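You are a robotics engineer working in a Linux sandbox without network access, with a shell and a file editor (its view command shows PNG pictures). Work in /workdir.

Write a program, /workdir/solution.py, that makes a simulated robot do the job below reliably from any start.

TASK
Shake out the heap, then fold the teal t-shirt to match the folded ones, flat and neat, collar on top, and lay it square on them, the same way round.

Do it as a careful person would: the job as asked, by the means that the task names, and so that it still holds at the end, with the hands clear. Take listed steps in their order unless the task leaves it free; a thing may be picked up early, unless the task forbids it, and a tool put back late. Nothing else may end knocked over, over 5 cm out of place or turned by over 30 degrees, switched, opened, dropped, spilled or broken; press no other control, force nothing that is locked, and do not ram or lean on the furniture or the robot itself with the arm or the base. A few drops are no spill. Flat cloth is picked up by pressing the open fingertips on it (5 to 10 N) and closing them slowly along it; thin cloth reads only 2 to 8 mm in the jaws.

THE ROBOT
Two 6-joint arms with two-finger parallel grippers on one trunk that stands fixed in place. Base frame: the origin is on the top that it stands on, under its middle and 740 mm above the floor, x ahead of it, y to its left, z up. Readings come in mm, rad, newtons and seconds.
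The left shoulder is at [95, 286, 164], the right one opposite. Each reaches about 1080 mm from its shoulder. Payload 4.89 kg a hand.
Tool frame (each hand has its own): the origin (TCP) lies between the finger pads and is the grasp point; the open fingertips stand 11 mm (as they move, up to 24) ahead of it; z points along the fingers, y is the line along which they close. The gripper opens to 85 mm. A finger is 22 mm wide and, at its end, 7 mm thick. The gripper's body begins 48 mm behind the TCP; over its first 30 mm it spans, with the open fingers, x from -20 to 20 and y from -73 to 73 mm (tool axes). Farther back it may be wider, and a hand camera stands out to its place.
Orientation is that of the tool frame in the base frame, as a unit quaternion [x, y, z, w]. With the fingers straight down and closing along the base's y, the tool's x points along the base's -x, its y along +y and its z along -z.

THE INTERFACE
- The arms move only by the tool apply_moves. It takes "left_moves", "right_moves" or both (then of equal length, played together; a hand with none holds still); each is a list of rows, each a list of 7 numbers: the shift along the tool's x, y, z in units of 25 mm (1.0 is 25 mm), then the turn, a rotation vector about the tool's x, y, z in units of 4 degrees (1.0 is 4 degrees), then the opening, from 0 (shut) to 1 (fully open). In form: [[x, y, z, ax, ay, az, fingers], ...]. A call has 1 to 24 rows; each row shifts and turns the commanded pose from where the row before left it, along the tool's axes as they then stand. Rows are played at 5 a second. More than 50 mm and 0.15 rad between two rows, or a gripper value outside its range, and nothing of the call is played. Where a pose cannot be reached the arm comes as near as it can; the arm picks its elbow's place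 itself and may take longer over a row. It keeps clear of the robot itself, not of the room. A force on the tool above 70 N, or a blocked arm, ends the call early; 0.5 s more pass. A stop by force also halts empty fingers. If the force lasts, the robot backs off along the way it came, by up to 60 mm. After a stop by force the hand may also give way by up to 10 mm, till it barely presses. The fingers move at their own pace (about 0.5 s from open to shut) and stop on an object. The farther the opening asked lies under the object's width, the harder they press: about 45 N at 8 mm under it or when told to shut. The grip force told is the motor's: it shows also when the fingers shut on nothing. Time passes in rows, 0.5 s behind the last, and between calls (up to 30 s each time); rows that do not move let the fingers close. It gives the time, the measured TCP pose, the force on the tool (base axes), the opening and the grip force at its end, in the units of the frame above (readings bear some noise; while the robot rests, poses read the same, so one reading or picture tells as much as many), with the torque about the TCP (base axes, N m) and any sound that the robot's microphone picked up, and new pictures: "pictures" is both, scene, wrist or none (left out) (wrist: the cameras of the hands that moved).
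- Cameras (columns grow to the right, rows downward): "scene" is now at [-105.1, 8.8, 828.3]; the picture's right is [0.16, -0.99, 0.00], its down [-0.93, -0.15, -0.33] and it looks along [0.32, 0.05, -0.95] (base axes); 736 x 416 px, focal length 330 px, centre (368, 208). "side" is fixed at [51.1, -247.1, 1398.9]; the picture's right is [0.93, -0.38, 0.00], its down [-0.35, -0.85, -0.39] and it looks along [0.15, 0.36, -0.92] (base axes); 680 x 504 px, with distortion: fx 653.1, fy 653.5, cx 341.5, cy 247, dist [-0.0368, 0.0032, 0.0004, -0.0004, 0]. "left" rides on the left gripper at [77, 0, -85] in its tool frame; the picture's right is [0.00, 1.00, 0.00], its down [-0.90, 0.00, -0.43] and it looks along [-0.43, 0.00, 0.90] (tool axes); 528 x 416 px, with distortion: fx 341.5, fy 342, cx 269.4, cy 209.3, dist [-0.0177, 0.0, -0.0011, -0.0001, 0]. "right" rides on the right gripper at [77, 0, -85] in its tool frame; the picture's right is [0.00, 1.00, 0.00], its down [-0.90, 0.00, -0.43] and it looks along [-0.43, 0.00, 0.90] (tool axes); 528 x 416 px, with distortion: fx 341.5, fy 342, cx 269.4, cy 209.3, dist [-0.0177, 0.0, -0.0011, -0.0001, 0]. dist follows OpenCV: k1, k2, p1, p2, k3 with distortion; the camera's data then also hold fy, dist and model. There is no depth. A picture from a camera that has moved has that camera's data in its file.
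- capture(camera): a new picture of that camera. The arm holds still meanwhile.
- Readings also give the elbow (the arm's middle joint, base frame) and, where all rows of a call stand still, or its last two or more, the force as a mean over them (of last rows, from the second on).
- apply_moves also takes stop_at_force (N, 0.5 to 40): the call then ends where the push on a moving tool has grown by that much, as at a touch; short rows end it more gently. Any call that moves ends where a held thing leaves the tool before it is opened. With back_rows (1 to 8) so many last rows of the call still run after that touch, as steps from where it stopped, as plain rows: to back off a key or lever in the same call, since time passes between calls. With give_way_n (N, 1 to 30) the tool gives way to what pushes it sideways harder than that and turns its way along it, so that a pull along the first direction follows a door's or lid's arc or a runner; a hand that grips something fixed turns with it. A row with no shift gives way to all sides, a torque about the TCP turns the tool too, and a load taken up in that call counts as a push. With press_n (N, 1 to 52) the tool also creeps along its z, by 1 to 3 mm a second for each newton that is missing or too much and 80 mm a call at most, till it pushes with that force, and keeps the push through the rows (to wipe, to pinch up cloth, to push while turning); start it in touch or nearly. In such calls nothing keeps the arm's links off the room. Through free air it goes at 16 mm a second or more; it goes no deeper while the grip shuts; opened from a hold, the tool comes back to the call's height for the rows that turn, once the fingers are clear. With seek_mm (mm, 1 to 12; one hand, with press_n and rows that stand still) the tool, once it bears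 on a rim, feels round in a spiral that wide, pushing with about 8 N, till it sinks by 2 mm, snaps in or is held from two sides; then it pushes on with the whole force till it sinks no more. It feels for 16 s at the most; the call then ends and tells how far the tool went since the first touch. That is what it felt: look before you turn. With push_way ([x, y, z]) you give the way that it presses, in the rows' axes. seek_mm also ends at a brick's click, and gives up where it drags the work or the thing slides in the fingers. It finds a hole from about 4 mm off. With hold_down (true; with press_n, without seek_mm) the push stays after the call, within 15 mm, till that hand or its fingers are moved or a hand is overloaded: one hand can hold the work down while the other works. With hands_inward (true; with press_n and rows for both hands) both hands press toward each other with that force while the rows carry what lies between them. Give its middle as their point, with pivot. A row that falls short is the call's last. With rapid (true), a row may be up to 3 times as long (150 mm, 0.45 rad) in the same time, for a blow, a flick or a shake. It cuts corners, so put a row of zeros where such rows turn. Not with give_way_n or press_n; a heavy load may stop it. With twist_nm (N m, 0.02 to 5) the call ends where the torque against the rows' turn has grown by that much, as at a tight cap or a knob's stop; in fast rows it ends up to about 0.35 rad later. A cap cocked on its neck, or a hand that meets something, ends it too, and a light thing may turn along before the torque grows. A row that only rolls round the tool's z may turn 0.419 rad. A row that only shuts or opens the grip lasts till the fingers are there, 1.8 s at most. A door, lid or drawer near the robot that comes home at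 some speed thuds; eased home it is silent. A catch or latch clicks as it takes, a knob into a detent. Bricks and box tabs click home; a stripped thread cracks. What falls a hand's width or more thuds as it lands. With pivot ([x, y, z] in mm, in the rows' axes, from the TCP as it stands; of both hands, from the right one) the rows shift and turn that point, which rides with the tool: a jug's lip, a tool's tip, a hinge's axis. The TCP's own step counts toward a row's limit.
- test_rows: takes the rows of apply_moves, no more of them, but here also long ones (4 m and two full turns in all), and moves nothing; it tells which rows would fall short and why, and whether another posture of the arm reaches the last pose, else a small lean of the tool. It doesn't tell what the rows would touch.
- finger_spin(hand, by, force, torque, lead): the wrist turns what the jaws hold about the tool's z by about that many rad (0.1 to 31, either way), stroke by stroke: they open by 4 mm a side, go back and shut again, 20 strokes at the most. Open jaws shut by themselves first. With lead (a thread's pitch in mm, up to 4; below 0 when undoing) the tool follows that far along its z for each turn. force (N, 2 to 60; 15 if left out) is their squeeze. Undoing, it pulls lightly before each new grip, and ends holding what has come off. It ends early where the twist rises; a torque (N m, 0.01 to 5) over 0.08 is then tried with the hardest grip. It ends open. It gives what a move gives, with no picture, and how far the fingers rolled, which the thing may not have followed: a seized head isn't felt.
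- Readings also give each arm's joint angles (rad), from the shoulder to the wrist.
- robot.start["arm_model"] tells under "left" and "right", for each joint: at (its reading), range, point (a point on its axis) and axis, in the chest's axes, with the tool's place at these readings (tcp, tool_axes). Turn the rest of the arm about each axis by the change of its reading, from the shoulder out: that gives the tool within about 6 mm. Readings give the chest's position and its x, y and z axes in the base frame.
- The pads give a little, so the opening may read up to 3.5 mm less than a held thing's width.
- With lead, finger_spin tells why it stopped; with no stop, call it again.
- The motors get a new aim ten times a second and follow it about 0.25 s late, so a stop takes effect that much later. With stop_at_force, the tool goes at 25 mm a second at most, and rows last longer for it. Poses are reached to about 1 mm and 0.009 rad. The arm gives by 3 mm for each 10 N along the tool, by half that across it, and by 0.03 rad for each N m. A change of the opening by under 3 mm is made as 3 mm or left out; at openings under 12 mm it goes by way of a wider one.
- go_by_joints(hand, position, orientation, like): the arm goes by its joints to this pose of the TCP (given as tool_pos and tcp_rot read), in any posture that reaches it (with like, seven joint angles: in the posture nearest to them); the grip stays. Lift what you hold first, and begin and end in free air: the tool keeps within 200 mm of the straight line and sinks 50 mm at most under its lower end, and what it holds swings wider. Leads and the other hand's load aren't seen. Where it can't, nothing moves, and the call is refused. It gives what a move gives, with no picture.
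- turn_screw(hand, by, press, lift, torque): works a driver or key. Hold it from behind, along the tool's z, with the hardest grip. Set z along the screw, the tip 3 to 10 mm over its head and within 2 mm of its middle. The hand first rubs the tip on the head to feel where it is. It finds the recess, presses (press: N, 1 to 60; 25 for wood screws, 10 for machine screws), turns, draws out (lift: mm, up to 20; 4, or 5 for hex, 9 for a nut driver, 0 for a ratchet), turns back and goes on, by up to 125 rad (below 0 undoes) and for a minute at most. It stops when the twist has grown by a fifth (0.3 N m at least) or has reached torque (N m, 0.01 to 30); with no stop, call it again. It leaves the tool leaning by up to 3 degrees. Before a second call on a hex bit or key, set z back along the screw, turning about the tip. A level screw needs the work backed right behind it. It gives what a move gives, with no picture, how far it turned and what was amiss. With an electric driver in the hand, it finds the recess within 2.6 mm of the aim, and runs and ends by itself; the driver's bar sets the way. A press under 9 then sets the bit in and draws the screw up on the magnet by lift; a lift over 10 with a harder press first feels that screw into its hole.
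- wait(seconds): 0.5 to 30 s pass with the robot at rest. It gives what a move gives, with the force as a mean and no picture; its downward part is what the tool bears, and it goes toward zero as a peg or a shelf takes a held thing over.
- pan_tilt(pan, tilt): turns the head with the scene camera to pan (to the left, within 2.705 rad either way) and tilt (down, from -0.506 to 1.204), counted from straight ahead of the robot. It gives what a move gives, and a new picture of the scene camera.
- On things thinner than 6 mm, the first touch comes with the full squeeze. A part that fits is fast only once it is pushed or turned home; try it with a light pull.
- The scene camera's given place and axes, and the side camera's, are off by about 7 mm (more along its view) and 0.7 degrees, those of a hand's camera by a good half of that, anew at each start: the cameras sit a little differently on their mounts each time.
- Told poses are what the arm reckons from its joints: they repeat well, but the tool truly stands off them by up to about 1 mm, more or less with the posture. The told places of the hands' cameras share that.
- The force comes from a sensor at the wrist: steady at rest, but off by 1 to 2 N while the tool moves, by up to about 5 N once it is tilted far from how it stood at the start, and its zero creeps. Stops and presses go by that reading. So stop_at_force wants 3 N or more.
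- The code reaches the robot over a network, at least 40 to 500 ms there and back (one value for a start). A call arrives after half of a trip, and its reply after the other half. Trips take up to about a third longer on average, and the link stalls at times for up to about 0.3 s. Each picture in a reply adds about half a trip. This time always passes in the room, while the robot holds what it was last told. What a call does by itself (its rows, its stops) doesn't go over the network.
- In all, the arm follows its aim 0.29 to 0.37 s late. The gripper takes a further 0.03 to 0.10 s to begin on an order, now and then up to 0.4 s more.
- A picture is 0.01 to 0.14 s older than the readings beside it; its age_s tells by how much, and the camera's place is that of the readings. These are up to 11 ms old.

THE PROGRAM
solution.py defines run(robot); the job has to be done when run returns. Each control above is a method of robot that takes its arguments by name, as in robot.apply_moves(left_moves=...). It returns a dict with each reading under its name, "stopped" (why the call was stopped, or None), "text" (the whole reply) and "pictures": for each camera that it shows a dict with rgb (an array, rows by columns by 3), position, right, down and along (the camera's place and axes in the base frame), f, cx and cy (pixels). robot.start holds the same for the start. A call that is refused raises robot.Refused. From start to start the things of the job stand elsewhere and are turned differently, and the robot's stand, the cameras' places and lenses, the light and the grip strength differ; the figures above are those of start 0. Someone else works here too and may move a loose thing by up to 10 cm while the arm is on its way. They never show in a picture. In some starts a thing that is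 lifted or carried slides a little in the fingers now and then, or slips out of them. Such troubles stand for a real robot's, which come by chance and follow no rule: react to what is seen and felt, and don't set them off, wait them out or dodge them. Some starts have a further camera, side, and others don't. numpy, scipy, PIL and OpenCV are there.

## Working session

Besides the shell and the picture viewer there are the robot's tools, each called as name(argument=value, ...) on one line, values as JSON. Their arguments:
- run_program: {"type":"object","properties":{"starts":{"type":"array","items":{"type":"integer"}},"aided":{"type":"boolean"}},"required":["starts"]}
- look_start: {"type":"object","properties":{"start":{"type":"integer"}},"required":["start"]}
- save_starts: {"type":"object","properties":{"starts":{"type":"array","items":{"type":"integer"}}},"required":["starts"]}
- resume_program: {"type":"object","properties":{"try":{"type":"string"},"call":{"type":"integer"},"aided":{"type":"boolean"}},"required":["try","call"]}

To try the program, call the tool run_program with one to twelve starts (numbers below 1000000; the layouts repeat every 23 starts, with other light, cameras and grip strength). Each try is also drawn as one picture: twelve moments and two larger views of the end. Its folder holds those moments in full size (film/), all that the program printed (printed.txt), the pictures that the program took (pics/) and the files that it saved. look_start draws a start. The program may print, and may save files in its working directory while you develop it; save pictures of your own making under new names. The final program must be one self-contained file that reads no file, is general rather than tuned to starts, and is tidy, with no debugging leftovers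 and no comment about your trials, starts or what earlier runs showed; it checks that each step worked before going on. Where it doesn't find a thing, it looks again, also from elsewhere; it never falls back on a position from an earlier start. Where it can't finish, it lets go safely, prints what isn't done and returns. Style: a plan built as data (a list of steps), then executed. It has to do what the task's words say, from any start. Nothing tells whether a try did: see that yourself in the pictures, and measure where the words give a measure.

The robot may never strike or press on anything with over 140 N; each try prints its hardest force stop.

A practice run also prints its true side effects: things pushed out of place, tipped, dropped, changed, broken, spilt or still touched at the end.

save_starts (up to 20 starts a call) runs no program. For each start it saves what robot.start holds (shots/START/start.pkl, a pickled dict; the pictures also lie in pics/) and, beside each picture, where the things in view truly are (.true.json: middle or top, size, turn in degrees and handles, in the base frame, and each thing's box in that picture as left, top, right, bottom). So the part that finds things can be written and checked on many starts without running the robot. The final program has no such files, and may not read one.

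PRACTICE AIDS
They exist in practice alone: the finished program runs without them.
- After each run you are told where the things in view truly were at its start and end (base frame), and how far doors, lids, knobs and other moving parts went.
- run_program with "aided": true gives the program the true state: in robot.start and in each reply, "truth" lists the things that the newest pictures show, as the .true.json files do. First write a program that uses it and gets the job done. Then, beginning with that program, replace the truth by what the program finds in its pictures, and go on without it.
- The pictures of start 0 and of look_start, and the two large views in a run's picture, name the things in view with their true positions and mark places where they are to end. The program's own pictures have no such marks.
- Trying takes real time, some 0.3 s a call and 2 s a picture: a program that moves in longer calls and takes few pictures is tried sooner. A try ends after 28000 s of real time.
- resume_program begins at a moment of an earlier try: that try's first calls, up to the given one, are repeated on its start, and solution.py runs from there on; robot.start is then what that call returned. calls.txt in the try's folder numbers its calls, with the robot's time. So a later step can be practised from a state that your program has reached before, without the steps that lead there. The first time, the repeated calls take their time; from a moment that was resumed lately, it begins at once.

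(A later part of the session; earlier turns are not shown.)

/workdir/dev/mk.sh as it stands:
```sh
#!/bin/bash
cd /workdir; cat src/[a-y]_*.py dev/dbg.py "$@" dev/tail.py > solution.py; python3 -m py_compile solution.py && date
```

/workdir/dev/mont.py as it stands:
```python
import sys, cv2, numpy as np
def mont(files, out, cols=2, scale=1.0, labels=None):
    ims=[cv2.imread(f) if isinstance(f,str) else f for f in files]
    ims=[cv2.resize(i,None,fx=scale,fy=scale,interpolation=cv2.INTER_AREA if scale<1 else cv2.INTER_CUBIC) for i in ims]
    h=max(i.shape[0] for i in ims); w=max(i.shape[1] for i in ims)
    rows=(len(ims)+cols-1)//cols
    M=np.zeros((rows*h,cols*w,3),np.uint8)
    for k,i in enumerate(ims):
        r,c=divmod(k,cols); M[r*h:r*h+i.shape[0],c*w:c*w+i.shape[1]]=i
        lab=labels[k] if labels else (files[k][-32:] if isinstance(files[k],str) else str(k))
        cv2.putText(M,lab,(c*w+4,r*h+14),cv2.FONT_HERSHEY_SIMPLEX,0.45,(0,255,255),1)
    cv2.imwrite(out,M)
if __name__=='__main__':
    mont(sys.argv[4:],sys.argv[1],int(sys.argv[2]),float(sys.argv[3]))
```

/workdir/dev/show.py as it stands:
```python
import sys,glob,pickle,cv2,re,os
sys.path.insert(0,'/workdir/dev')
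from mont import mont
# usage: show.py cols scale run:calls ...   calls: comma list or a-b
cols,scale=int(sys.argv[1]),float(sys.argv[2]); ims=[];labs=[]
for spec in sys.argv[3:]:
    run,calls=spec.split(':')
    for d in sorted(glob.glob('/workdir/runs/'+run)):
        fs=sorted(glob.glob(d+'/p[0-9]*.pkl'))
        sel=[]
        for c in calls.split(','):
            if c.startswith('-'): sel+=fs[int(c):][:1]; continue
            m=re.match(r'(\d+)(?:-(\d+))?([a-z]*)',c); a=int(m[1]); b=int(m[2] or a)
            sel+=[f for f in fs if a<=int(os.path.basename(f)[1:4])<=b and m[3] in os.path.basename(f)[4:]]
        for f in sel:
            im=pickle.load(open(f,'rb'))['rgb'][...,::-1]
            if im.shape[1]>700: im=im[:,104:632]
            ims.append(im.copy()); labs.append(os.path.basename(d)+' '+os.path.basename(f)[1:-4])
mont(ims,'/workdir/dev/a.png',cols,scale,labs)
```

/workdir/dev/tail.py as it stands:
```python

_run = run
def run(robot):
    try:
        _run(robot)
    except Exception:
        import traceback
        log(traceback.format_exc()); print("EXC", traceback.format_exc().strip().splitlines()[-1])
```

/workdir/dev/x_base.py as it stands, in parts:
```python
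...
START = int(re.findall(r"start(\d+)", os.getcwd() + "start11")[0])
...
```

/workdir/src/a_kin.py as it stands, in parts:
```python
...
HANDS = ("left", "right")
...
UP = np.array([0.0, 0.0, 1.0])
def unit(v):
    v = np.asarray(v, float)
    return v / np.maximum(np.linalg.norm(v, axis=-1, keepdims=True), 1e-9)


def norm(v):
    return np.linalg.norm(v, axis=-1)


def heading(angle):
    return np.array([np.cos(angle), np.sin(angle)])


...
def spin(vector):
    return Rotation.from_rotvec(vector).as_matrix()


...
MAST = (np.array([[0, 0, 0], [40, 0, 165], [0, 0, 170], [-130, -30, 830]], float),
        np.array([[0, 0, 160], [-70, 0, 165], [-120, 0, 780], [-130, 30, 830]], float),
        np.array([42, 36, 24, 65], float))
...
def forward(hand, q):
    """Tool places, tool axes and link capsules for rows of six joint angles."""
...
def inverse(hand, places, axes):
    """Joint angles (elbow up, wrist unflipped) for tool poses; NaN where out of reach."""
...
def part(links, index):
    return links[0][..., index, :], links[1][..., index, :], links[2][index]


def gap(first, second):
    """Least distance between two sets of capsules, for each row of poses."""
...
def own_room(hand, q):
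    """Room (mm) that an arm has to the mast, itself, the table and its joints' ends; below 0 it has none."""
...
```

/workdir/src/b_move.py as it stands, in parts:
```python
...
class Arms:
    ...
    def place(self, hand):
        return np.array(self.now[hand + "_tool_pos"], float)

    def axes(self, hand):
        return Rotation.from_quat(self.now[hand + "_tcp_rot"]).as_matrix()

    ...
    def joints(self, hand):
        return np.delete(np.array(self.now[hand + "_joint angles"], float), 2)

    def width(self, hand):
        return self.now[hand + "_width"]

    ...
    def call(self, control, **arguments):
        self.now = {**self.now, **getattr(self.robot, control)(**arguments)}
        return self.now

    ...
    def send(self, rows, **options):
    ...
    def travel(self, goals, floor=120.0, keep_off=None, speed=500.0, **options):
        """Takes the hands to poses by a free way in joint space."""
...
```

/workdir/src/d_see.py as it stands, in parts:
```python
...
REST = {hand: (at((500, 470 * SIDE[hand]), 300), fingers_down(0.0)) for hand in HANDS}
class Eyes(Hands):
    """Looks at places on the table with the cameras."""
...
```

View /workdir/dev/a.png

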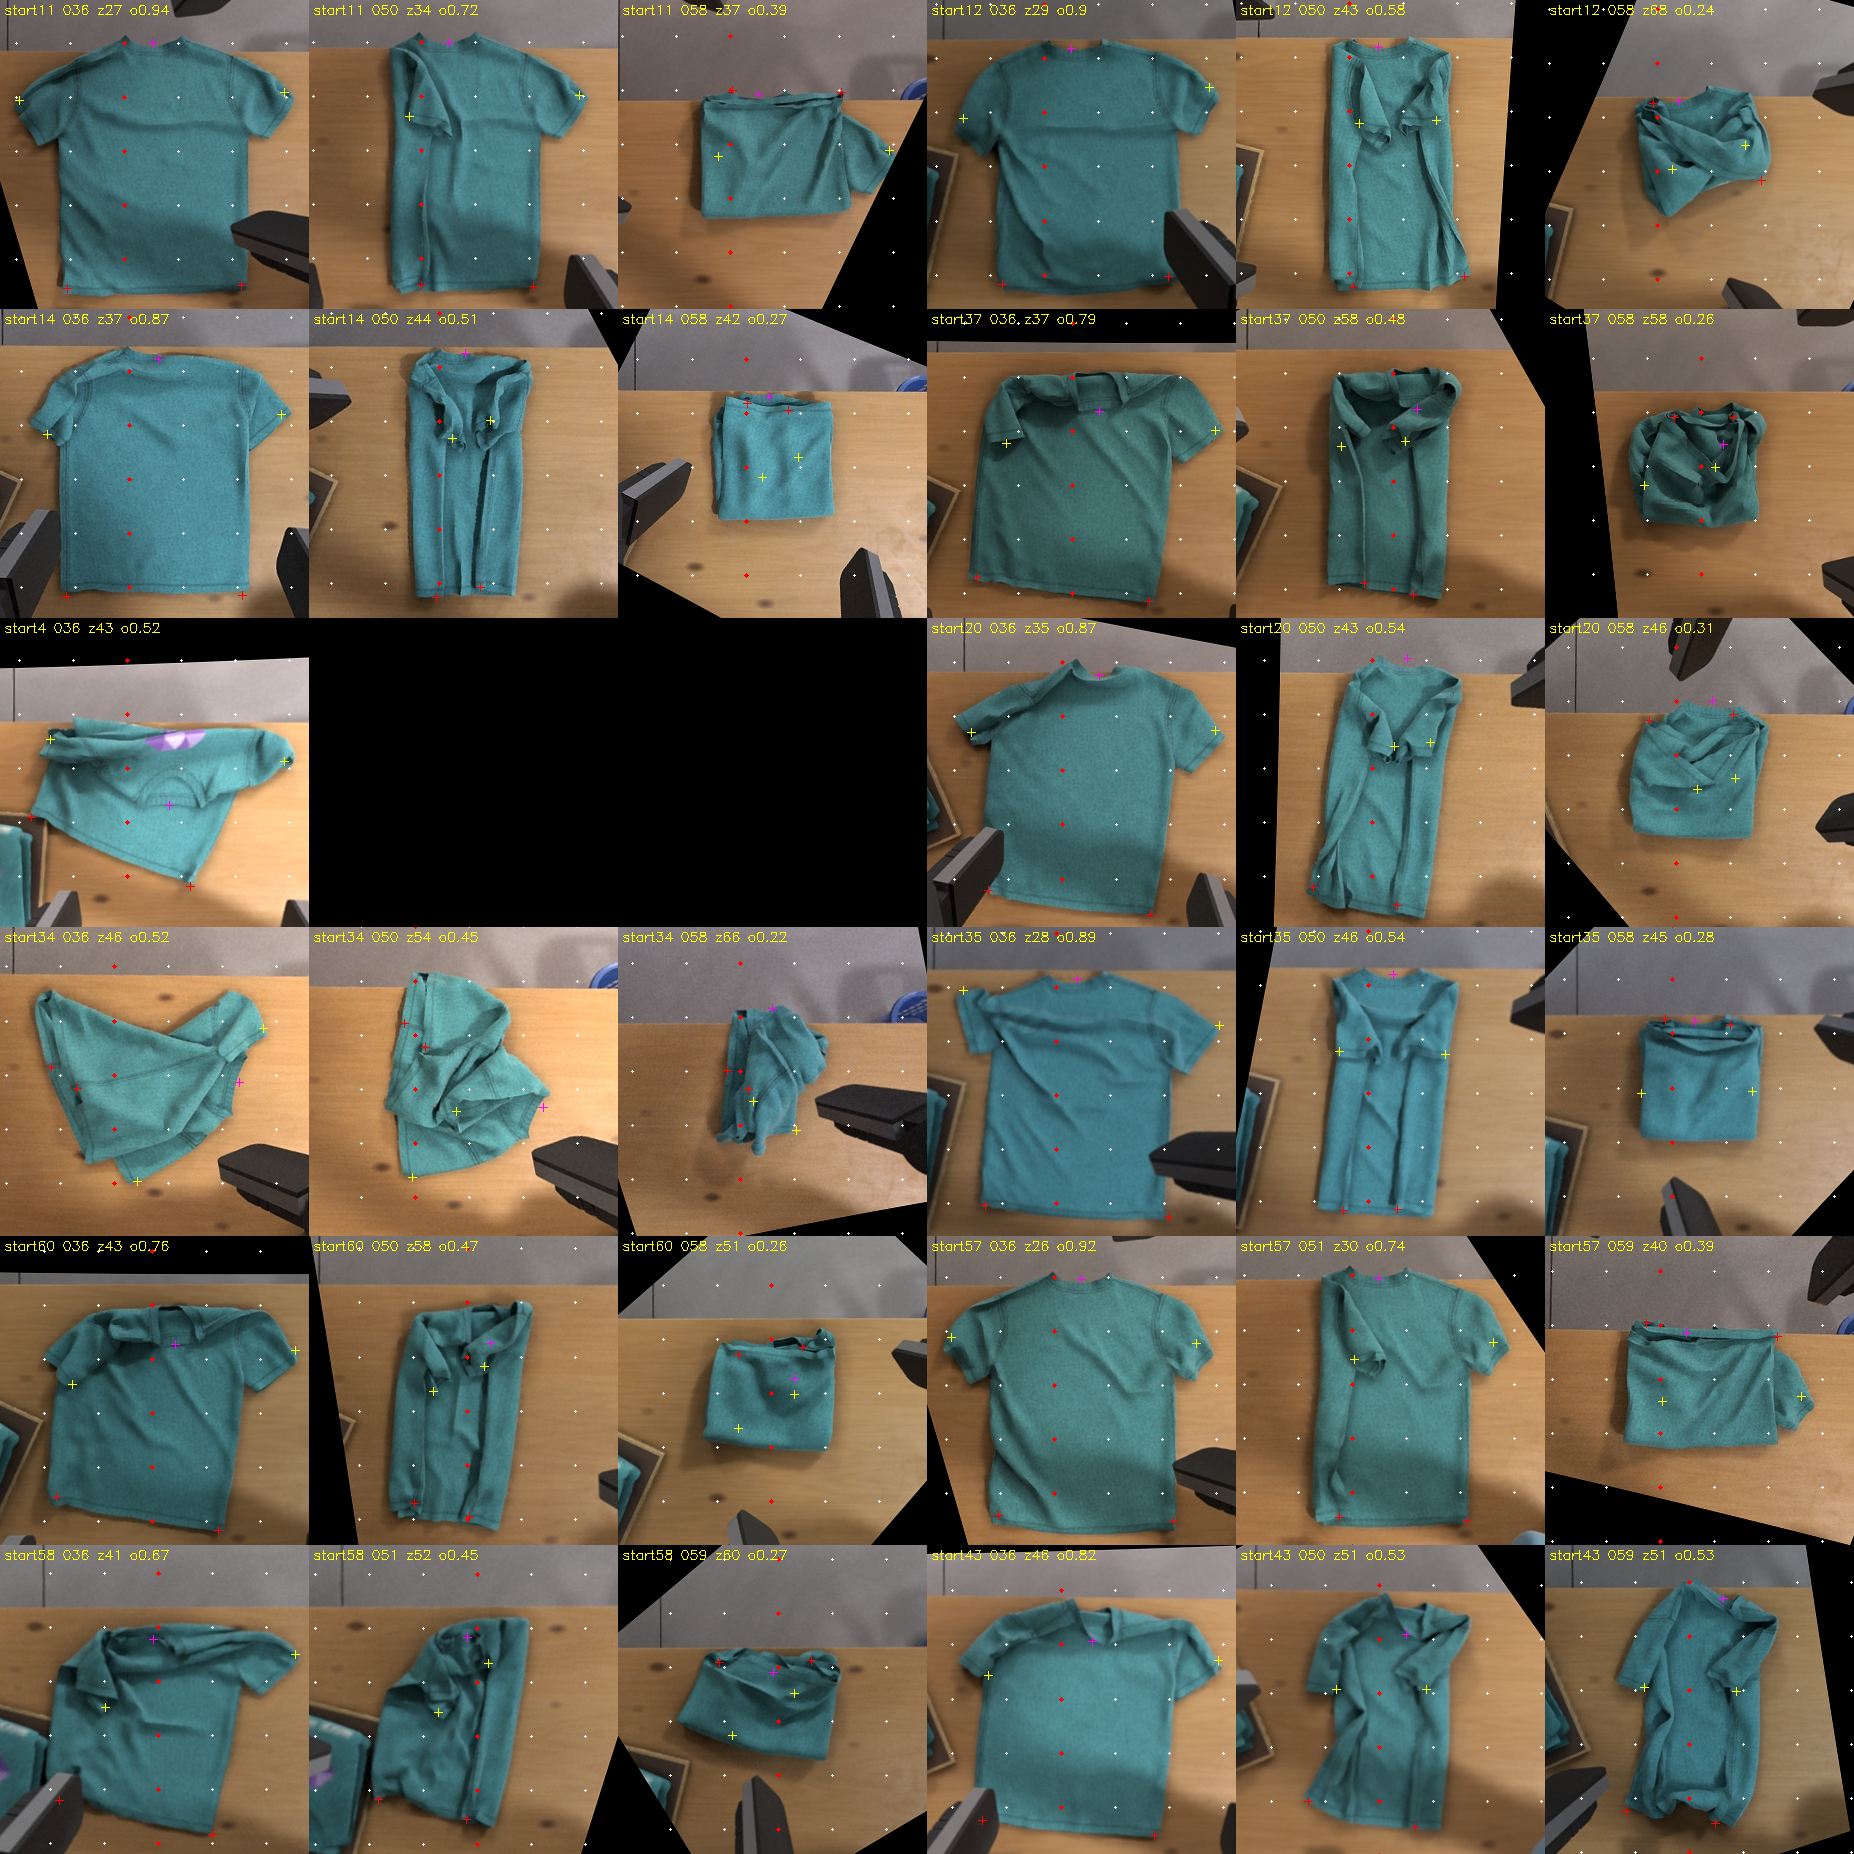

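```bash
cd /workdir && for s in 11 57; do grep -A9 -m1 "^fit" runs/012_start$s/log.txt | cut -c1-210; done; grep -h STOP runs/012_*/log.txt | grep -v "wa$" | cut -c1-230; python3 dev/wshow.py 6 1.5 230 4 012_start{14,35,60,12,20,37}; cp dev/a.png dev/b.png; python3 dev/show.py 6 0.58 012_start{14,35,60,12,20,37}:60-66; python3 -c "
import cv2,numpy as np
a,b=cv2.imread('dev/a.png'),cv2.imread('dev/b.png'); W=min(a.shape[1],b.shape[1]); cv2.imwrite('dev/a.png',np.vstack([a[:,:W],b[:,:W]]))"
```

```text
fit [373.4, -51.2] 0.01 3.804916
grips [array([ 69.09133913, 212.59742351]), array([-205.20360005,  162.8525747 ])]
cost 0.06 ['right', 'left']
#37 t=78.9 real=793 cpu=1.6 apply_moves  travel<take<side_fold | l [172, -217, 82] F[0.5, -0.1, 0.6] w41.9 | r [445, -264, 77] F[-0.4, -0.1, -0.1] w41.9
#38 t=79.9 real=793 cpu=1.7 apply_moves  go<take<side_fold | l [172, -217, 74] F[0.4, -0.3, 1.5] w41.9 | r [445, -264, 66] F[0.2, -0.1, 0.6] w41.9
#39 t=81.9 real=795 cpu=1.7 apply_moves  take<side_fold<fold_all | l [172, -217, 66] F[0.0, 0.3, 1.1] w0.0 | r [445, -264, 61] F[0.1, 0.3, 0.4] w0.0
#40 t=84.7 real=800 cpu=1.7 apply_moves  go<side_fold<fold_all | l [169, -93, 34] F[1.1, -0.5, 2.0] w0.0 | r [442, -41, 35] F[0.5, -0.8, 0.7] w0.0
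#41 t=86.4 real=808 cpu=1.7 apply_moves  go<letgo<side_fold | l [169, -93, 34] F[1.9, -1.6, 3.5] w33.6 | r [442, -40, 34] F[0.3, -0.6, 1.2] w33.9
#42 t=87.6 real=814 cpu=1.7 apply_moves  go<letgo<side_fold | l [168, -68, 99] F[1.9, -0.4, 1.0] w33.9 | r [442, -17, 98] F[-0.7, -0.2, 0.9] w33.9
grips [array([ 60.83394134, 203.91321394]), array([-209.79314208,  158.38173807])]
fit [368.8, -51.9] -0.01 4.9587135
grips [array([ 53.89920935, 195.16858209]), array([-211.417866  ,  165.19228969])]
cost 0.05 ['right', 'left']
#37 t=69.9 real=765 cpu=1.7 apply_moves  travel<take<side_fold | l [170, -218, 92] F[0.7, 0.4, -0.4] w42.3 | r [422, -248, 78] F[0.4, -0.4, 0.1] w41.6
#38 t=70.8 real=766 cpu=1.7 apply_moves  go<take<side_fold | l [167, -217, 76] F[0.2, -0.5, -0.9] w42.3 | r [421, -247, 53] F[0.1, -0.3, 0.0] w41.6
#39 t=72.3 real=771 cpu=1.7 apply_moves  take<side_fold<fold_all | l [167, -217, 69] F[0.1, -0.7, -0.4] w0.0 | r [421, -248, 48] F[-0.1, 0.0, 0.2] w0.0
#40 t=74.5 real=777 cpu=1.7 apply_moves  go<side_fold<fold_all | l [157, -109, 33] F[0.0, -0.4, -0.9] w0.0 | r [423, -80, 34] F[-0.2, -0.1, 0.2] w0.0
#41 t=75.8 real=783 cpu=1.7 apply_moves  go<letgo<side_fold | l [157, -85, 34] F[0.6, 0.0, -1.1] w34.0 | r [422, -57, 34] F[-0.3, -0.4, 0.0] w34.0
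#42 t=76.9 real=785 cpu=1.7 apply_moves  go<letgo<side_fold | l [157, -85, 104] F[0.1, -0.5, -1.0] w34.0 | r [422, -58, 104] F[0.2, -0.1, -0.8] w34.0
grips [array([ 66.5330097 , 214.92645365]), array([-202.31252369,  159.90588419])]
#31 t=66.8 real=735 cpu=1.3 apply_moves  go<shift | l [329, 116, 518] F[2.1, -0.6, 0.1] w3.2 | r [331, -235, 519] F[-0.1, 0.0, -1.1] w3.2 STOP stopped in row 6 (left hand): the force on the tool changed by as much as was asked; th
#65 t=138.3 real=1121 cpu=2.6 apply_moves  go<transfer<fold_all | l [248, 374, 344] F[0.5, 0.0, 1.2] w0.0 STOP stopped in row 1 (left hand): the held thing left the tool; the commanded pose is now the 
#31 t=62.7 real=573 cpu=1.1 apply_moves  go<shift | l [331, 118, 517] F[0.4, -3.0, -0.5] w2.2 | r [329, -238, 518] F[-1.5, 2.4, 0.6] w3.0 STOP stopped in row 6 (right hand): the force on the tool changed by as much as was asked; t
#31 t=61.1 real=519 cpu=1.3 apply_moves  go<shift | l [327, 116, 517] F[-0.3, -2.3, -0.1] w2.3 | r [330, -230, 518] F[-0.7, 1.1, -0.9] w2.3 STOP stopped in row 6 (right hand): the force on the tool changed by as much as was asked;
#31 t=62.8 real=510 cpu=1.2 apply_moves  go<shift | l [330, 109, 517] F[-0.6, -1.9, -0.5] w3.2 | r [329, -231, 518] F[0.8, 2.3, -1.1] w2.4 STOP stopped in row 6 (left hand): the force on the tool changed by as much as was asked; t
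#31 t=67.9 real=588 cpu=1.2 apply_moves  go<shift | l [328, 102, 518] F[-0.8, -2.9, -0.4] w3.6 | r [327, -224, 517] F[0.2, 3.2, -0.6] w2.5 STOP stopped in row 6 (left hand): the force on the tool changed by as much as was asked; t
#66 t=148.0 real=1127 cpu=2.6 apply_moves  go<letgo<transfer | l [265, 480, 274] F[0.5, -0.2, -0.7] w50.7 | r [181, 335, 288] F[0.3, 0.4, -0.5] w50.7 STOP stopped in row 3 (left hand): the arm was blocked (arm near the other arm);
#31 t=62.4 real=597 cpu=1.2 apply_moves  go<shift | l [330, 122, 519] F[0.2, -2.0, -0.8] w3.5 | r [329, -244, 518] F[0.5, 1.5, -0.9] w3.5 STOP stopped in row 6 (left hand): the force on the tool changed by as much as was asked; th
#31 t=69.8 real=582 cpu=1.2 apply_moves  go<shift | l [329, 102, 518] F[-0.2, -2.2, -0.4] w3.1 | r [329, -221, 518] F[-0.7, 2.1, 0.1] w2.9 STOP stopped in row 6 (right hand): the force on the tool changed by as much as was asked; 
#54 t=123.0 real=876 cpu=2.2 apply_moves  go<half_fold<fold_all | l [190, 20, 64] F[-0.2, 0.1, 0.5] w3.6 | r [204, -51, 74] F[0.1, -0.3, 0.8] w0.0 STOP stopped in row 4 (left hand): the force on the tool passed its limit at 80 N (
#31 t=58.6 real=714 cpu=1.3 apply_moves  go<shift | l [329, 119, 517] F[0.6, -2.9, -0.9] w3.2 | r [330, -238, 519] F[0.9, 3.3, -0.2] w2.3 STOP stopped in row 6 (right hand): the force on the tool changed by as much as was asked; t
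#31 t=56.9 real=552 cpu=1.2 apply_moves  go<shift | l [331, 88, 518] F[-0.6, -2.9, -0.9] w4.4 | r [326, -204, 517] F[0.0, 3.0, -0.1] w2.8 STOP stopped in row 6 (left hand): the force on the tool changed by as much as was asked; th
#44 t=86.8 real=706 cpu=1.9 apply_moves  go<take<side_fold | l [278, 371, 70] F[-1.2, -0.6, 4.6] w42.0 | r [509, 173, 60] F[0.3, -0.3, -0.6] w41.6 STOP stopped in row 2 (left hand): the force on the tool passed its limit at 70 N (
#46 t=89.7 real=723 cpu=1.9 apply_moves  go<side_fold<fold_all | l [264, 324, 109] F[0.3, 0.0, -0.3] w0.0 | r [506, 162, 52] F[0.1, -0.3, -0.2] w0.0 STOP stopped in row 3 (left hand): the held thing left the tool; the commanded po
#31 t=69.7 real=603 cpu=1.2 apply_moves  go<shift | l [330, 100, 517] F[-0.3, -1.5, -0.8] w3.6 | r [329, -214, 518] F[-0.3, 2.1, -0.8] w2.4 STOP stopped in row 6 (left hand): the force on the tool changed by as much as was asked; 
```

View /workdir/dev/a.png

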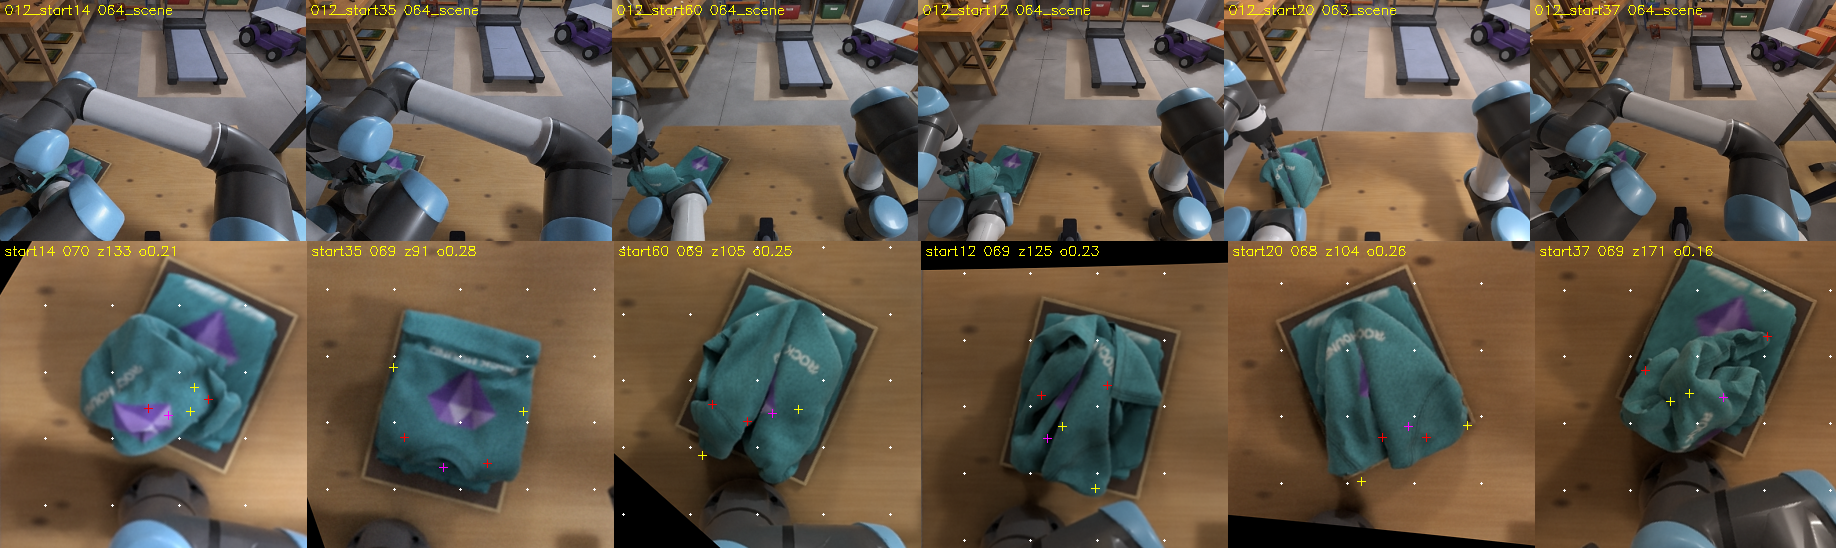

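```bash
cd /workdir && cat > dev/e9.py <<'E'
def rooms(q):
    L = {h: forward(h, np.nan_to_num(q[h]))[2] for h in HANDS}
    between = gap(L["left"], L["right"])
    own = np.minimum(own_room("left", q["left"]), own_room("right", q["right"]))
    return between, own
def run(robot):
    A = Eyes(robot); rng = np.random.default_rng(START); out = []; t0 = _time.time()
    while _time.time() - t0 < 330:
        n = 3000; P = {}; R = {}; q = {}; P0 = {}; q0 = {}; kind = len(out) % 2
        for h in HANDS:
            P[h] = rng.uniform([20, -450, 150], [600, 450, 420], (n, 3))
            le = heading(rng.uniform(-4, 4, n)).T * rng.uniform(0, 1.0, (n, 1))
            R[h] = spin(np.stack([le[:, 1], -le[:, 0], 0 * le[:, 0]], 1)) @ spin(UP * rng.uniform(-3.2, 3.2, (n, 1))) @ np.diag([-1., 1, -1])
            P0[h] = P[h] + 110 * unit(rng.normal(size=(n, 3))); P0[h][:, 2] = np.maximum(P0[h][:, 2], 150)
            q[h] = inverse(h, P[h], R[h]); q0[h] = inverse(h, P0[h], R[h])
        b, o = rooms(q); b0, o0 = rooms(q0)
        ok = (b0 > 55) & (o0 > 40) & ((b > -10) & (b < 45) & (o > 40) if kind else (o > -15) & (o < 30) & (b > 70))
        for k in np.flatnonzero(ok)[:1]:
            try: A.travel({h: (P0[h][k], R[h][k]) for h in HANDS}, floor=150, opening={h: [0, 0.5][rng.integers(2)] for h in HANDS})
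            except Trouble as e:
                if "stopped" in str(e): out.append(dict(kind="travel", text=A.now["text"], stopped=A.now["stopped"], q={h: A.joints(h) for h in HANDS}))
                if "stopped" in str(e) or rng.random() < 0.2:
                    for h in HANDS:
                        try: A.call("go_by_joints", hand=h, position=REST[h][0].tolist(), orientation=[0, 1, 0, 0])
                        except robot.Refused: pass
                continue
            err0 = {h: norm(A.place(h) - P0[h][k]) for h in HANDS}; text0 = A.now["text"]; s0 = {h: A.joints(h) for h in HANDS}
            rows = {h: [list(A.axes(h).T @ (P[h][k] - A.place(h)) / 25 / 10) + [0, 0, 0, A.opening[h]]] * 10 for h in HANDS}
            t = robot.test_rows(**{h + "_moves": rows[h] for h in HANDS})
            A.send(rows)
            out.append(dict(kind=kind, s0=s0, goal={h: q[h][k] for h in HANDS}, q={h: A.joints(h) for h in HANDS}, err={h: norm(A.place(h) - P[h][k]) for h in HANDS}, err0=err0,
                            test=t["text"], keys=list(t), text=A.now["text"], text0=text0, stopped=A.now["stopped"], w={h: A.width(h) for h in HANDS}, b=b[k], o=o[k]))
            _pickle.dump(out, open("probe.pk", "wb"))
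            A.send({h: [list(A.axes(h).T @ (P0[h][k] - A.place(h)) / 25 / 4) + [0, 0, 0, A.opening[h]]] * 4 for h in HANDS})
    print(len(out))
E
dev/mk.sh dev/e9.py && sed -i 's/^def rooms(q):/import os, re\nSTART = int(re.findall(r"start(\\d+)", os.getcwd())[0])\ndef rooms(q):/' dev/e9.py && dev/mk.sh dev/e9.py
```

```text
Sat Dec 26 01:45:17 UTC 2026
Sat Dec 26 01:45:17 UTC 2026
```

run_program(starts=[11,12,14,18,20,16])

```text
start 11: the program ran to its end; ended at 454 s after 236 calls; force stops 0; side effects: none; picture: runs/013_start11/film.png
truly, at the start (base frame, mm): teal t-shirt middle [256.0, 0.0, 30.0], its own corners (two of the hem, then the upper outer ends) [[185.0, 40.0, 2.0], [237.0, -25.0, 5.0], [222.0, -80.0, 1.0], [224.0, 101.0, 1.0]], the middle of its top edge [345.0, -49.0, 9.0], 18% lying open; folded teal t-shirt middle [391.0, 395.0, 40.0], turned 98.0 degrees; folded teal t-shirt middle [379.0, 385.0, 19.0], turned 95.0 degrees; shirt display board middle [386.0, 392.0, 5.0], turned 97.0 degrees
truly, at the end (base frame, mm): teal t-shirt middle [256.0, 0.0, 30.0], its own corners (two of the hem, then the upper outer ends) [[185.0, 40.0, 2.0], [237.0, -25.0, 5.0], [222.0, -80.0, 1.0], [224.0, 101.0, 1.0]], the middle of its top edge [345.0, -49.0, 9.0], 18% lying open; folded teal t-shirt middle [391.0, 395.0, 40.0], turned 98.0 degrees
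59

start 12: the program ran to its end; ended at 445 s after 212 calls; force stops 0; side effects: none; picture: runs/013_start12/film.png
truly, at the start (base frame, mm): teal t-shirt middle [372.0, -120.0, 30.0], its own corners (two of the hem, then the upper outer ends) [[292.0, -129.0, 2.0], [372.0, -151.0, 5.0], [392.0, -204.0, 1.0], [288.0, -57.0, 1.0]], the middle of its top edge [473.0, -107.0, 9.0], 18% lying open
truly, at the end (base frame, mm): teal t-shirt middle [372.0, -120.0, 30.0], its own corners (two of the hem, then the upper outer ends) [[292.0, -129.0, 2.0], [372.0, -151.0, 5.0], [392.0, -204.0, 1.0], [288.0, -57.0, 1.0]], the middle of its top edge [473.0, -107.0, 9.0], 18% lying open; folded teal t-shirt middle [320.0, 317.0, 40.0], turned 77.0 degrees; folded teal t-shirt middle [310.0, 319.0, 19.0], turned 75.0 degrees; shirt display board middle [314.0, 315.0, 5.0], turned 76.0 degrees
53

start 14: the program ran to its end; ended at 454 s after 236 calls; force stops 0; side effects: none; picture: runs/013_start14/film.png
truly, at the start (base frame, mm): teal t-shirt middle [288.0, -47.0, 30.0], its own corners (two of the hem, then the upper outer ends) [[209.0, -37.0, 2.0], [281.0, -77.0, 5.0], [287.0, -134.0, 1.0], [222.0, 34.0, 1.0]], the middle of its top edge [390.0, -59.0, 9.0], 18% lying open; folded teal t-shirt middle [311.0, 369.0, 40.0], turned 66.0 degrees; folded teal t-shirt middle [301.0, 365.0, 19.0], turned 64.0 degrees; shirt display board middle [305.0, 369.0, 5.0], turned 65.0 degrees
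truly, at the end (base frame, mm): teal t-shirt middle [288.0, -47.0, 30.0], its own corners (two of the hem, then the upper outer ends) [[209.0, -37.0, 2.0], [281.0, -77.0, 5.0], [287.0, -134.0, 1.0], [222.0, 34.0, 1.0]], the middle of its top edge [390.0, -59.0, 9.0], 18% lying open
59

start 18: the program ran to its end; ended at 454 s after 233 calls; force stops 0; side effects: none; picture: runs/013_start18/film.png
truly, at the start (base frame, mm): teal t-shirt middle [238.0, -11.0, 30.0], its own corners (two of the hem, then the upper outer ends) [[172.0, 35.0, 2.0], [217.0, -34.0, 5.0], [197.0, -87.0, 1.0], [217.0, 92.0, 1.0]], the middle of its top edge [322.0, -69.0, 9.0], 18% lying open; folded teal t-shirt middle [310.0, 472.0, 40.0], turned 111.0 degrees; folded teal t-shirt middle [301.0, 461.0, 19.0], turned 108.0 degrees; shirt display board middle [306.0, 468.0, 5.0], turned 110.0 degrees
truly, at the end (base frame, mm): teal t-shirt middle [238.0, -11.0, 30.0], its own corners (two of the hem, then the upper outer ends) [[172.0, 35.0, 2.0], [217.0, -34.0, 5.0], [197.0, -87.0, 1.0], [217.0, 92.0, 1.0]], the middle of its top edge [322.0, -69.0, 9.0], 18% lying open
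58

start 20: the program ran to its end; ended at 454 s after 220 calls; force stops 0; side effects: none; picture: runs/013_start20/film.png
truly, at the start (base frame, mm): teal t-shirt middle [268.0, -6.0, 30.0], its own corners (two of the hem, then the upper outer ends) [[190.0, 14.0, 2.0], [257.0, -34.0, 5.0], [257.0, -91.0, 1.0], [212.0, 83.0, 1.0]], the middle of its top edge [367.0, -29.0, 9.0], 18% lying open; folded teal t-shirt middle [370.0, 362.0, 40.0], turned 115.0 degrees; folded teal t-shirt middle [362.0, 353.0, 19.0], turned 112.0 degrees; shirt display board middle [366.0, 357.0, 5.0], turned 113.0 degrees
truly, at the end (base frame, mm): teal t-shirt middle [268.0, -6.0, 30.0], its own corners (two of the hem, then the upper outer ends) [[190.0, 14.0, 2.0], [257.0, -34.0, 5.0], [257.0, -91.0, 1.0], [212.0, 83.0, 1.0]], the middle of its top edge [367.0, -29.0, 9.0], 18% lying open; folded teal t-shirt middle [370.0, 362.0, 40.0], turned 115.0 degrees; folded teal t-shirt middle [362.0, 353.0, 19.0], turned 112.0 degrees; shirt display board middle [366.0, 357.0, 5.0], turned 113.0 degrees
55

start 16: the program ran to its end; ended at 463 s after 232 calls; force stops 0; side effects: none; picture: runs/013_start16/film.png
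truly, at the start (base frame, mm): teal t-shirt middle [308.0, -29.0, 30.0], its own corners (two of the hem, then the upper outer ends) [[229.0, -41.0, 2.0], [309.0, -60.0, 5.0], [331.0, -112.0, 1.0], [222.0, 31.0, 1.0]], the middle of its top edge [409.0, -12.0, 9.0], 17% lying open; folded teal t-shirt middle [356.0, 333.0, 40.0], turned 96.0 degrees; folded teal t-shirt middle [343.0, 324.0, 19.0], turned 93.0 degrees; shirt display board middle [351.0, 330.0, 5.0], turned 95.0 degrees
truly, at the end (base frame, mm): teal t-shirt middle [308.0, -29.0, 30.0], its own corners (two of the hem, then the upper outer ends) [[229.0, -41.0, 2.0], [309.0, -60.0, 5.0], [331.0, -112.0, 1.0], [222.0, 31.0, 1.0]], the middle of its top edge [409.0, -12.0, 9.0], 17% lying open
58
```

```bash
cd /workdir && cat > /tmp/pr.py <<'E'
import sys,pickle,glob,re,collections
exec(''.join(open(f).read() for f in sorted(glob.glob('/workdir/src/[a-y]_*.py'))))
O=sum([pickle.load(open(f,'rb')) for f in glob.glob('/workdir/runs/013*/probe.pk')],[])
print(len(O),collections.Counter(o['kind'] for o in O))
T=[o for o in O if o['kind']=='travel']; O=[o for o in O if o['kind']!='travel']
print(O[0]['keys']); 
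c=collections.Counter(re.sub(r'[-\d.]+','#',o['test'])[:260] for o in O)
for k,v in c.most_common(8): print(v,k)
c=collections.Counter(re.sub(r'[-\d.]+','#',str(o['stopped']))[:200] for o in O+T)
for k,v in c.most_common(8): print(v,k)
bad=[o for o in O if max(o['err'].values())>4]
print(len(bad), sum(max(o['err0'].values())>4 for o in O))
print(bad[0]['text'][:600])
for o in sorted(bad,key=lambda o:o['kind']):
    L={h:forward(h,o['q'][h])[2] for h in HANDS}
    if o['kind']:
        G=np.array([[gap(part(L['left'],[i]),part(L['right'],[j]))[0] for j in range(11)] for i in range(11)]); i=np.unravel_index(G.argmin(),G.shape)
        print(1,round(o['b']),round(G.min()),*i,round(max(o['err'].values())),'T' if 'short' in o['test'] else '-',end=' | ')
    else:
        h=max(HANDS,key=o['err'].get); G=np.array([[gap(part(L[h],[i]),part(MAST,[j]))[0] for j in range(4)] for i in range(2,11)]); i=np.unravel_index(G.argmin(),G.shape)
        S=np.array([[gap(part(L[h],[i]),part(L[h],[j]))[0] if j<3 or (j==4 and i>7) else 999 for j in range(5)] for i in range(5,11)]); j=np.unravel_index(S.argmin(),S.shape)
        print(0,round(o['o']),'mast',round(G.min()),i[0]+2,i[1],'self',round(S.min()),j[0]+5,j[1],'e',round(o['err'][h]),'T' if 'short' in o['test'] else '-',end=' | ')
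print()
for k in (0,1): print(k,'good',sorted(round(o['b'] if k else o['o']) for o in O if o['kind']==k and max(o['err'].values())<=4)[:40])
E
python3 /tmp/pr.py
```

```text
342 Counter({0: 173, 1: 169})
['stopped', 'text', 'every row is in reach', 'pictures']
275 every row is in reach
6 right hand would fall short: row # (row #: the arm would meet the robot's body; short by # mm and # rad; no clear posture reaches the last pose from here; it does with the tool turned by [#, #, #] rad about the base axes)
6 left hand would fall short: row # (row #: the arm would meet the robot's body; short by # mm and # rad; no clear posture reaches the last pose from here; it does with the tool turned by [#, #, #] rad about the base axes)
3 left hand would fall short: row #, #, # (row #: the arm would meet the robot's body; short by # mm and # rad; no clear posture reaches the last pose from here; it does with the tool turned by [#, #, #] rad about the base axes)
3 left hand would fall short: row # (row #: the arm would meet the other arm; short by # mm and # rad; no clear posture reaches the last pose from here; it does with the tool turned by [#, #, #] rad about the base axes)
3 left hand would fall short: row #, # (row #: the arm would meet the robot's body; short by # mm and # rad; no clear posture reaches the last pose from here; it does with the tool turned by [#, #, #] rad about the base axes)
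3 left hand would fall short: row # (row #: the arm would meet the other arm; short by # mm and # rad; another posture of the arm reaches the last pose)
3 left hand would fall short: row #, #, #, #, # (row #: joint # at its end (# is at the shoulder); short by # mm and # rad; another posture of the arm reaches the last pose)
335 None
7 stopped in row # (left hand): the arm was blocked (arm near the other arm); the commanded pose is now the measured one
75 6
clock: 90.8
left_tool_pos: [150.0, 399.6, 235.1]
left_tcp_rot: [-0.263, 0.937, 0.229, 0.013]
left_ft_force: [-0.9, 1.6, 0.3]
left_torque: [-0.26, -0.15, -0.02]
left_width: 0.0
left_grip_force: 32.5
left_joint angles: [-0.073, -1.084, 0.0, 2.407, 1.25, 2.03, 0.492]
left_elbow: [-314.0, 385.0, 363.1]
left hand out of reach, approached as far as the arm can: row 8 (row 8: the arm would meet the robot's body; short by 10.0 mm and 0.0 rad)
right_tool_pos: [240.6, -162.8, 359.4]
right_tcp_rot: [0.849, 0.526, 0.031, -0.036]
right_ft_force: [-0.6, -0.4, 0.1]
right_torque: [0.06, -0.07, -0.01]
right_wi
0 -6 mast 186 2 0 self 17 10 0 e 32 T | 0 -7 mast -4 3 2 self 20 10 1 e 6 T | 0 -11 mast 193 2 0 self 148 8 4 e 50 T | 0 3 mast 187 2 0 self 7 8 1 e 4 T | 0 -14 mast 179 3 2 self 27 10 0 e 79 T | 0 25 mast 261 7 2 self 81 10 0 e 40 T | 0 -4 mast 12 3 2 self 29 10 1 e 17 T | 0 14 mast 63 3 2 self 133 8 1 e 41 T | 0 15 mast 176 3 2 self 24 5 0 e 5 T | 0 21 mast 204 7 2 self 27 8 1 e 25 T | 0 8 mast 113 10 1 self 13 9 1 e 5 T | 0 12 mast 316 3 1 self 20 10 0 e 13 T | 0 19 mast 171 3 2 self 22 10 1 e 43 T | 0 -10 mast 125 3 2 self 34 10 1 e 87 T | 0 9 mast 199 2 0 self 32 10 1 e 48 T | 0 4 mast 191 10 1 self 7 8 1 e 14 T | 0 0 mast 198 2 0 self 31 8 1 e 48 T | 0 -12 mast 180 3 2 self 154 8 4 e 55 T | 0 6 mast 191 7 2 self 32 10 0 e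 73 T | 0 16 mast 181 3 2 self 18 10 0 e 21 T | 0 -12 mast 193 2 0 self 27 10 0 e 53 T | 0 22 mast 175 3 2 self 175 8 1 e 43 T | 0 3 mast 48 3 2 self 19 10 0 e 56 T | 0 9 mast 188 3 2 self 166 6 2 e 53 T | 0 -5 mast 295 3 2 self 16 10 2 e 41 T | 0 16 mast 193 2 0 self 67 8 4 e 72 T | 0 -6 mast 22 3 2 self 115 5 0 e 37 T | 0 7 mast 166 8 1 self 18 8 1 e 6 T | 0 24 mast 115 3 2 self 29 10 1 e 31 T | 0 12 mast 17 3 2 self 19 9 1 e 5 T | 0 27 mast 92 3 2 self 36 10 2 e 9 T | 0 -2 mast 21 3 2 self 119 8 4 e 52 T | 0 15 mast 41 3 2 self 28 10 2 e 17 T | 0 20 mast 158 2 2 self 27 10 2 e 47 T | 0 -14 mast 158 3 2 self 37 10 1 e 84 T | 0 -7 mast 38 3 2 self 65 8 1 e 30 T | 0 4 mast 194 2 0 self 22 10 0 e 21 T | 0 -14 mast 14 3 2 self 116 10 1 e 26 T | 0 0 mast 12 3 2 self 30 8 1 e 9 T | 0 -12 mast 192 2 0 self 17 5 0 e 59 T | 0 15 mast 206 2 0 self 22 10 0 e 9 T | 0 7 mast 223 7 2 self 29 10 0 e 23 T | 0 -5 mast 193 2 0 self 13 10 0 e 20 T | 0 0 mast 130 8 1 self 154 8 4 e 58 T | 0 2 mast 55 3 2 self 27 10 1 e 29 T | 0 -8 mast 11 3 2 self 77 10 1 e 10 T | 0 -9 mast 117 3 2 self 23 10 2 e 46 T | 0 20 mast 146 3 2 self 30 10 1 e 75 T | 0 13 mast 158 3 2 self 25 10 1 e 16 T | 0 7 mast 111 3 2 self 13 10 0 e 6 T | 1 -4 -3 4 7 6 T | 1 8 40 3 9 59 T | 1 5 23 6 10 22 - | 1 2 2 9 10 17 - | 1 -4 31 2 9 36 T | 1 3 6 7 4 6 T | 1 1 6 2 9 5 T | 1 2 36 7 3 205 T | 1 11 -3 7 6 48 - | 1 6 23 7 3 50 T | 1 39 113 2 8 142 T | 1 -1 -1 5 8 10 T | 1 21 28 8 2 19 - | 1 -3 -3 8 7 21 T | 1 4 38 7 3 45 - | 1 -7 -12 9 6 39 T | 1 2 18 3 7 75 - | 1 -8 7 5 8 16 T | 1 -6 1 3 8 9 T | 1 23 29 2 7 17 T | 1 -4 32 8 2 51 T | 1 1 12 7 3 24 T | 1 8 26 7 3 21 - | 1 -4 23 6 5 19 - | 1 5 20 8 2 18 T | 
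0 good [-14, -14, -13, -13, -12, -12, -10, -9, -9, -9, -8, -8, -8, -7, -6, -6, -6, -6, -6, -5, -4, -2, -2, -1, -1, 0, 0, 1, 1, 1, 1, 2, 2, 2, 2, 2, 3, 4, 4, 4]
1 good [-9, -6, -6, -6, -5, -4, -2, -2, -2, -1, 0, 0, 0, 0, 0, 2, 3, 5, 5, 5, 5, 6, 7, 7, 7, 8, 9, 11, 11, 11, 12, 12, 12, 12, 13, 13, 14, 14, 15, 15]
```

```bash
cd /workdir && cat > /tmp/pr2.py <<'E'
import sys,pickle,glob,re,collections
exec(''.join(open(f).read() for f in sorted(glob.glob('/workdir/src/[a-y]_*.py'))))
O=sum([pickle.load(open(f,'rb')) for f in glob.glob('/workdir/runs/013*/probe.pk')],[])
for o in O:
    r=o['b'] if o['kind'] else o['o']
    if max(o['err'].values())>4 and (r>=10 or 'joint' in o['test']):
        h=max(HANDS,key=o['err'].get)
        why=re.findall(r'\(row \d+: ([^;]*)',o['text']) or o['stopped']
        L={k:forward(k,o['goal'][k])[2] for k in HANDS}
        if o['kind']: G=np.array([[gap(part(L['left'],[i]),part(L['right'],[j]))[0] for j in range(11)] for i in range(11)]); i=np.unravel_index(G.argmin(),G.shape)
        else:
            G=np.array([[gap(part(L[h],[i]),part(L[h],[j]))[0] if i>4 and (j<3 or (j==4 and i>7)) else 999 for j in range(5)] for i in range(11)]); i=np.unravel_index(G.argmin(),G.shape)
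        print(o['kind'],round(r),round(G.min()),*i,h[0],np.round(o['goal'][h],2).tolist(),round(o['err'][h]),round(o['w'][h]),str(why)[:70])
print([re.findall(r'[^\n]*(?:short|reach|slow)[^\n]*',o['text0']) for o in O if max(o['err0'].values())>4])
E
python3 /tmp/pr2.py | cut -c1-900
```

```text
0 -11 150 8 4 r [-0.13, -0.53, 2.19, 1.57, 1.62, 3.04] 50 0 ['joint 6 at its end (1 is at the shoulder)']
0 25 77 10 0 l [1.69, -0.88, 2.05, 0.71, 2.08, 2.94] 40 0 ['joint 6 at its end (1 is at the shoulder)']
0 14 157 6 2 r [-0.87, -0.6, 2.39, 1.78, 0.87, -2.98] 41 0 ['joint 6 at its end (1 is at the shoulder)']
0 15 19 5 0 r [-0.26, -0.25, 2.78, 3.3, 1.47, 1.79] 5 42 ["the arm would meet the robot's body"]
0 21 21 8 1 l [0.75, -1.09, 2.49, 1.43, 1.67, -1.04] 25 43 ["the arm would meet the robot's body"]
0 12 12 10 0 r [-2.46, -1.02, 2.26, 0.65, 1.93, -2.25] 13 0 ["the arm would meet the robot's body"]
0 19 19 10 2 r [-0.2, -0.51, 2.25, 0.77, 1.38, -2.4] 43 0 ["the arm would meet the robot's body"]
0 -12 150 8 4 l [0.14, -0.44, 1.95, 1.52, 1.58, -3.04] 55 0 ['joint 6 at its end (1 is at the shoulder)']
0 16 16 10 0 l [-0.03, -0.53, 2.24, 0.81, 1.86, 1.76] 21 43 ["the arm would meet the robot's body"]
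0 22 145 8 1 r [-0.08, -0.38, 2.26, 1.5, 1.21, 1.77] 43 42 ["the arm would meet the robot's body"]
1 11 11 7 6 l [0.56, 0.02, 2.02, 2.41, 1.52, 1.45] 48 0 stopped in row 8 (left hand): the arm was blocked (arm near the other 
0 9 164 6 2 l [0.2, -0.34, 2.36, 2.22, 0.87, -2.99] 53 0 ['joint 6 at its end (1 is at the shoulder)']
1 39 39 2 8 r [1.21, 0.25, 1.64, 1.85, 1.52, 0.81] 142 43 ["the arm would meet the robot's body"]
0 16 56 8 4 l [0.4, -0.39, 2.41, 2.16, 2.49, -2.97] 72 0 ['joint 6 at its end (1 is at the shoulder)']
0 24 24 10 1 l [-0.47, -0.42, 2.32, 1.13, 1.56, 0.79] 31 43 ["the arm would meet the robot's body"]
0 12 12 9 1 r [-1.11, -0.88, 2.49, 1.11, 1.1, -1.71] 5 43 ["the arm would meet the robot's body"]
0 27 27 10 2 l [-0.52, -0.58, 2.18, 0.71, 1.43, -0.36] 9 42 ["the arm would meet the robot's body"]
0 -2 110 10 0 l [-0.68, -0.8, 1.95, 0.8, 1.82, -3.02] 52 0 ['joint 6 at its end (1 is at the shoulder)']
0 15 15 10 2 r [-1.27, -0.86, 2.21, 0.75, 1.58, 1.91] 17 43 ["the arm would meet the robot's body"]
1 21 21 8 2 l [1.12, 0.23, 1.67, 2.06, 1.44, -0.14] 19 42 stopped in row 10 (left hand): the arm was blocked (arm near the other
0 20 20 10 2 l [-0.44, -1.0, 2.19, 0.73, 1.53, 1.22] 47 42 ["the arm would meet the robot's body"]
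0 15 15 10 0 l [0.52, -0.82, 2.27, 0.97, 1.88, -0.11] 9 0 ["the arm would meet the robot's body"]
1 23 23 2 7 l [0.12, 0.52, 1.16, 0.82, 1.11, 0.85] 17 42 ['the arm would meet the other arm']
0 0 154 6 2 r [0.46, -0.49, 2.4, 2.02, 1.52, 3.01] 58 0 ['joint 6 at its end (1 is at the shoulder)']
0 20 20 10 1 r [-0.58, -0.8, 2.35, 1.16, 1.7, 2.95] 75 0 ['joint 6 at its end (1 is at the shoulder)']
0 13 13 10 1 r [-0.24, -0.34, 2.38, 1.17, 1.81, 0.78] 16 43 ["the arm would meet the robot's body"]
[[], ['left hand out of reach, approached as far as the arm can: row 14 (row 14: the arm would meet the other arm; short by 22.0 mm and 0.087 rad)', 'right hand out of reach, approached as far as the arm can: row 14 (row 14: the arm would meet the other arm; short by 12.0 mm and 0.035 rad)'], [], ["left hand out of reach, approached as far as the arm can: row 10 (row 10: the arm would meet the robot's body; short by 29.0 mm and 0.279 rad)"], [], []]
```

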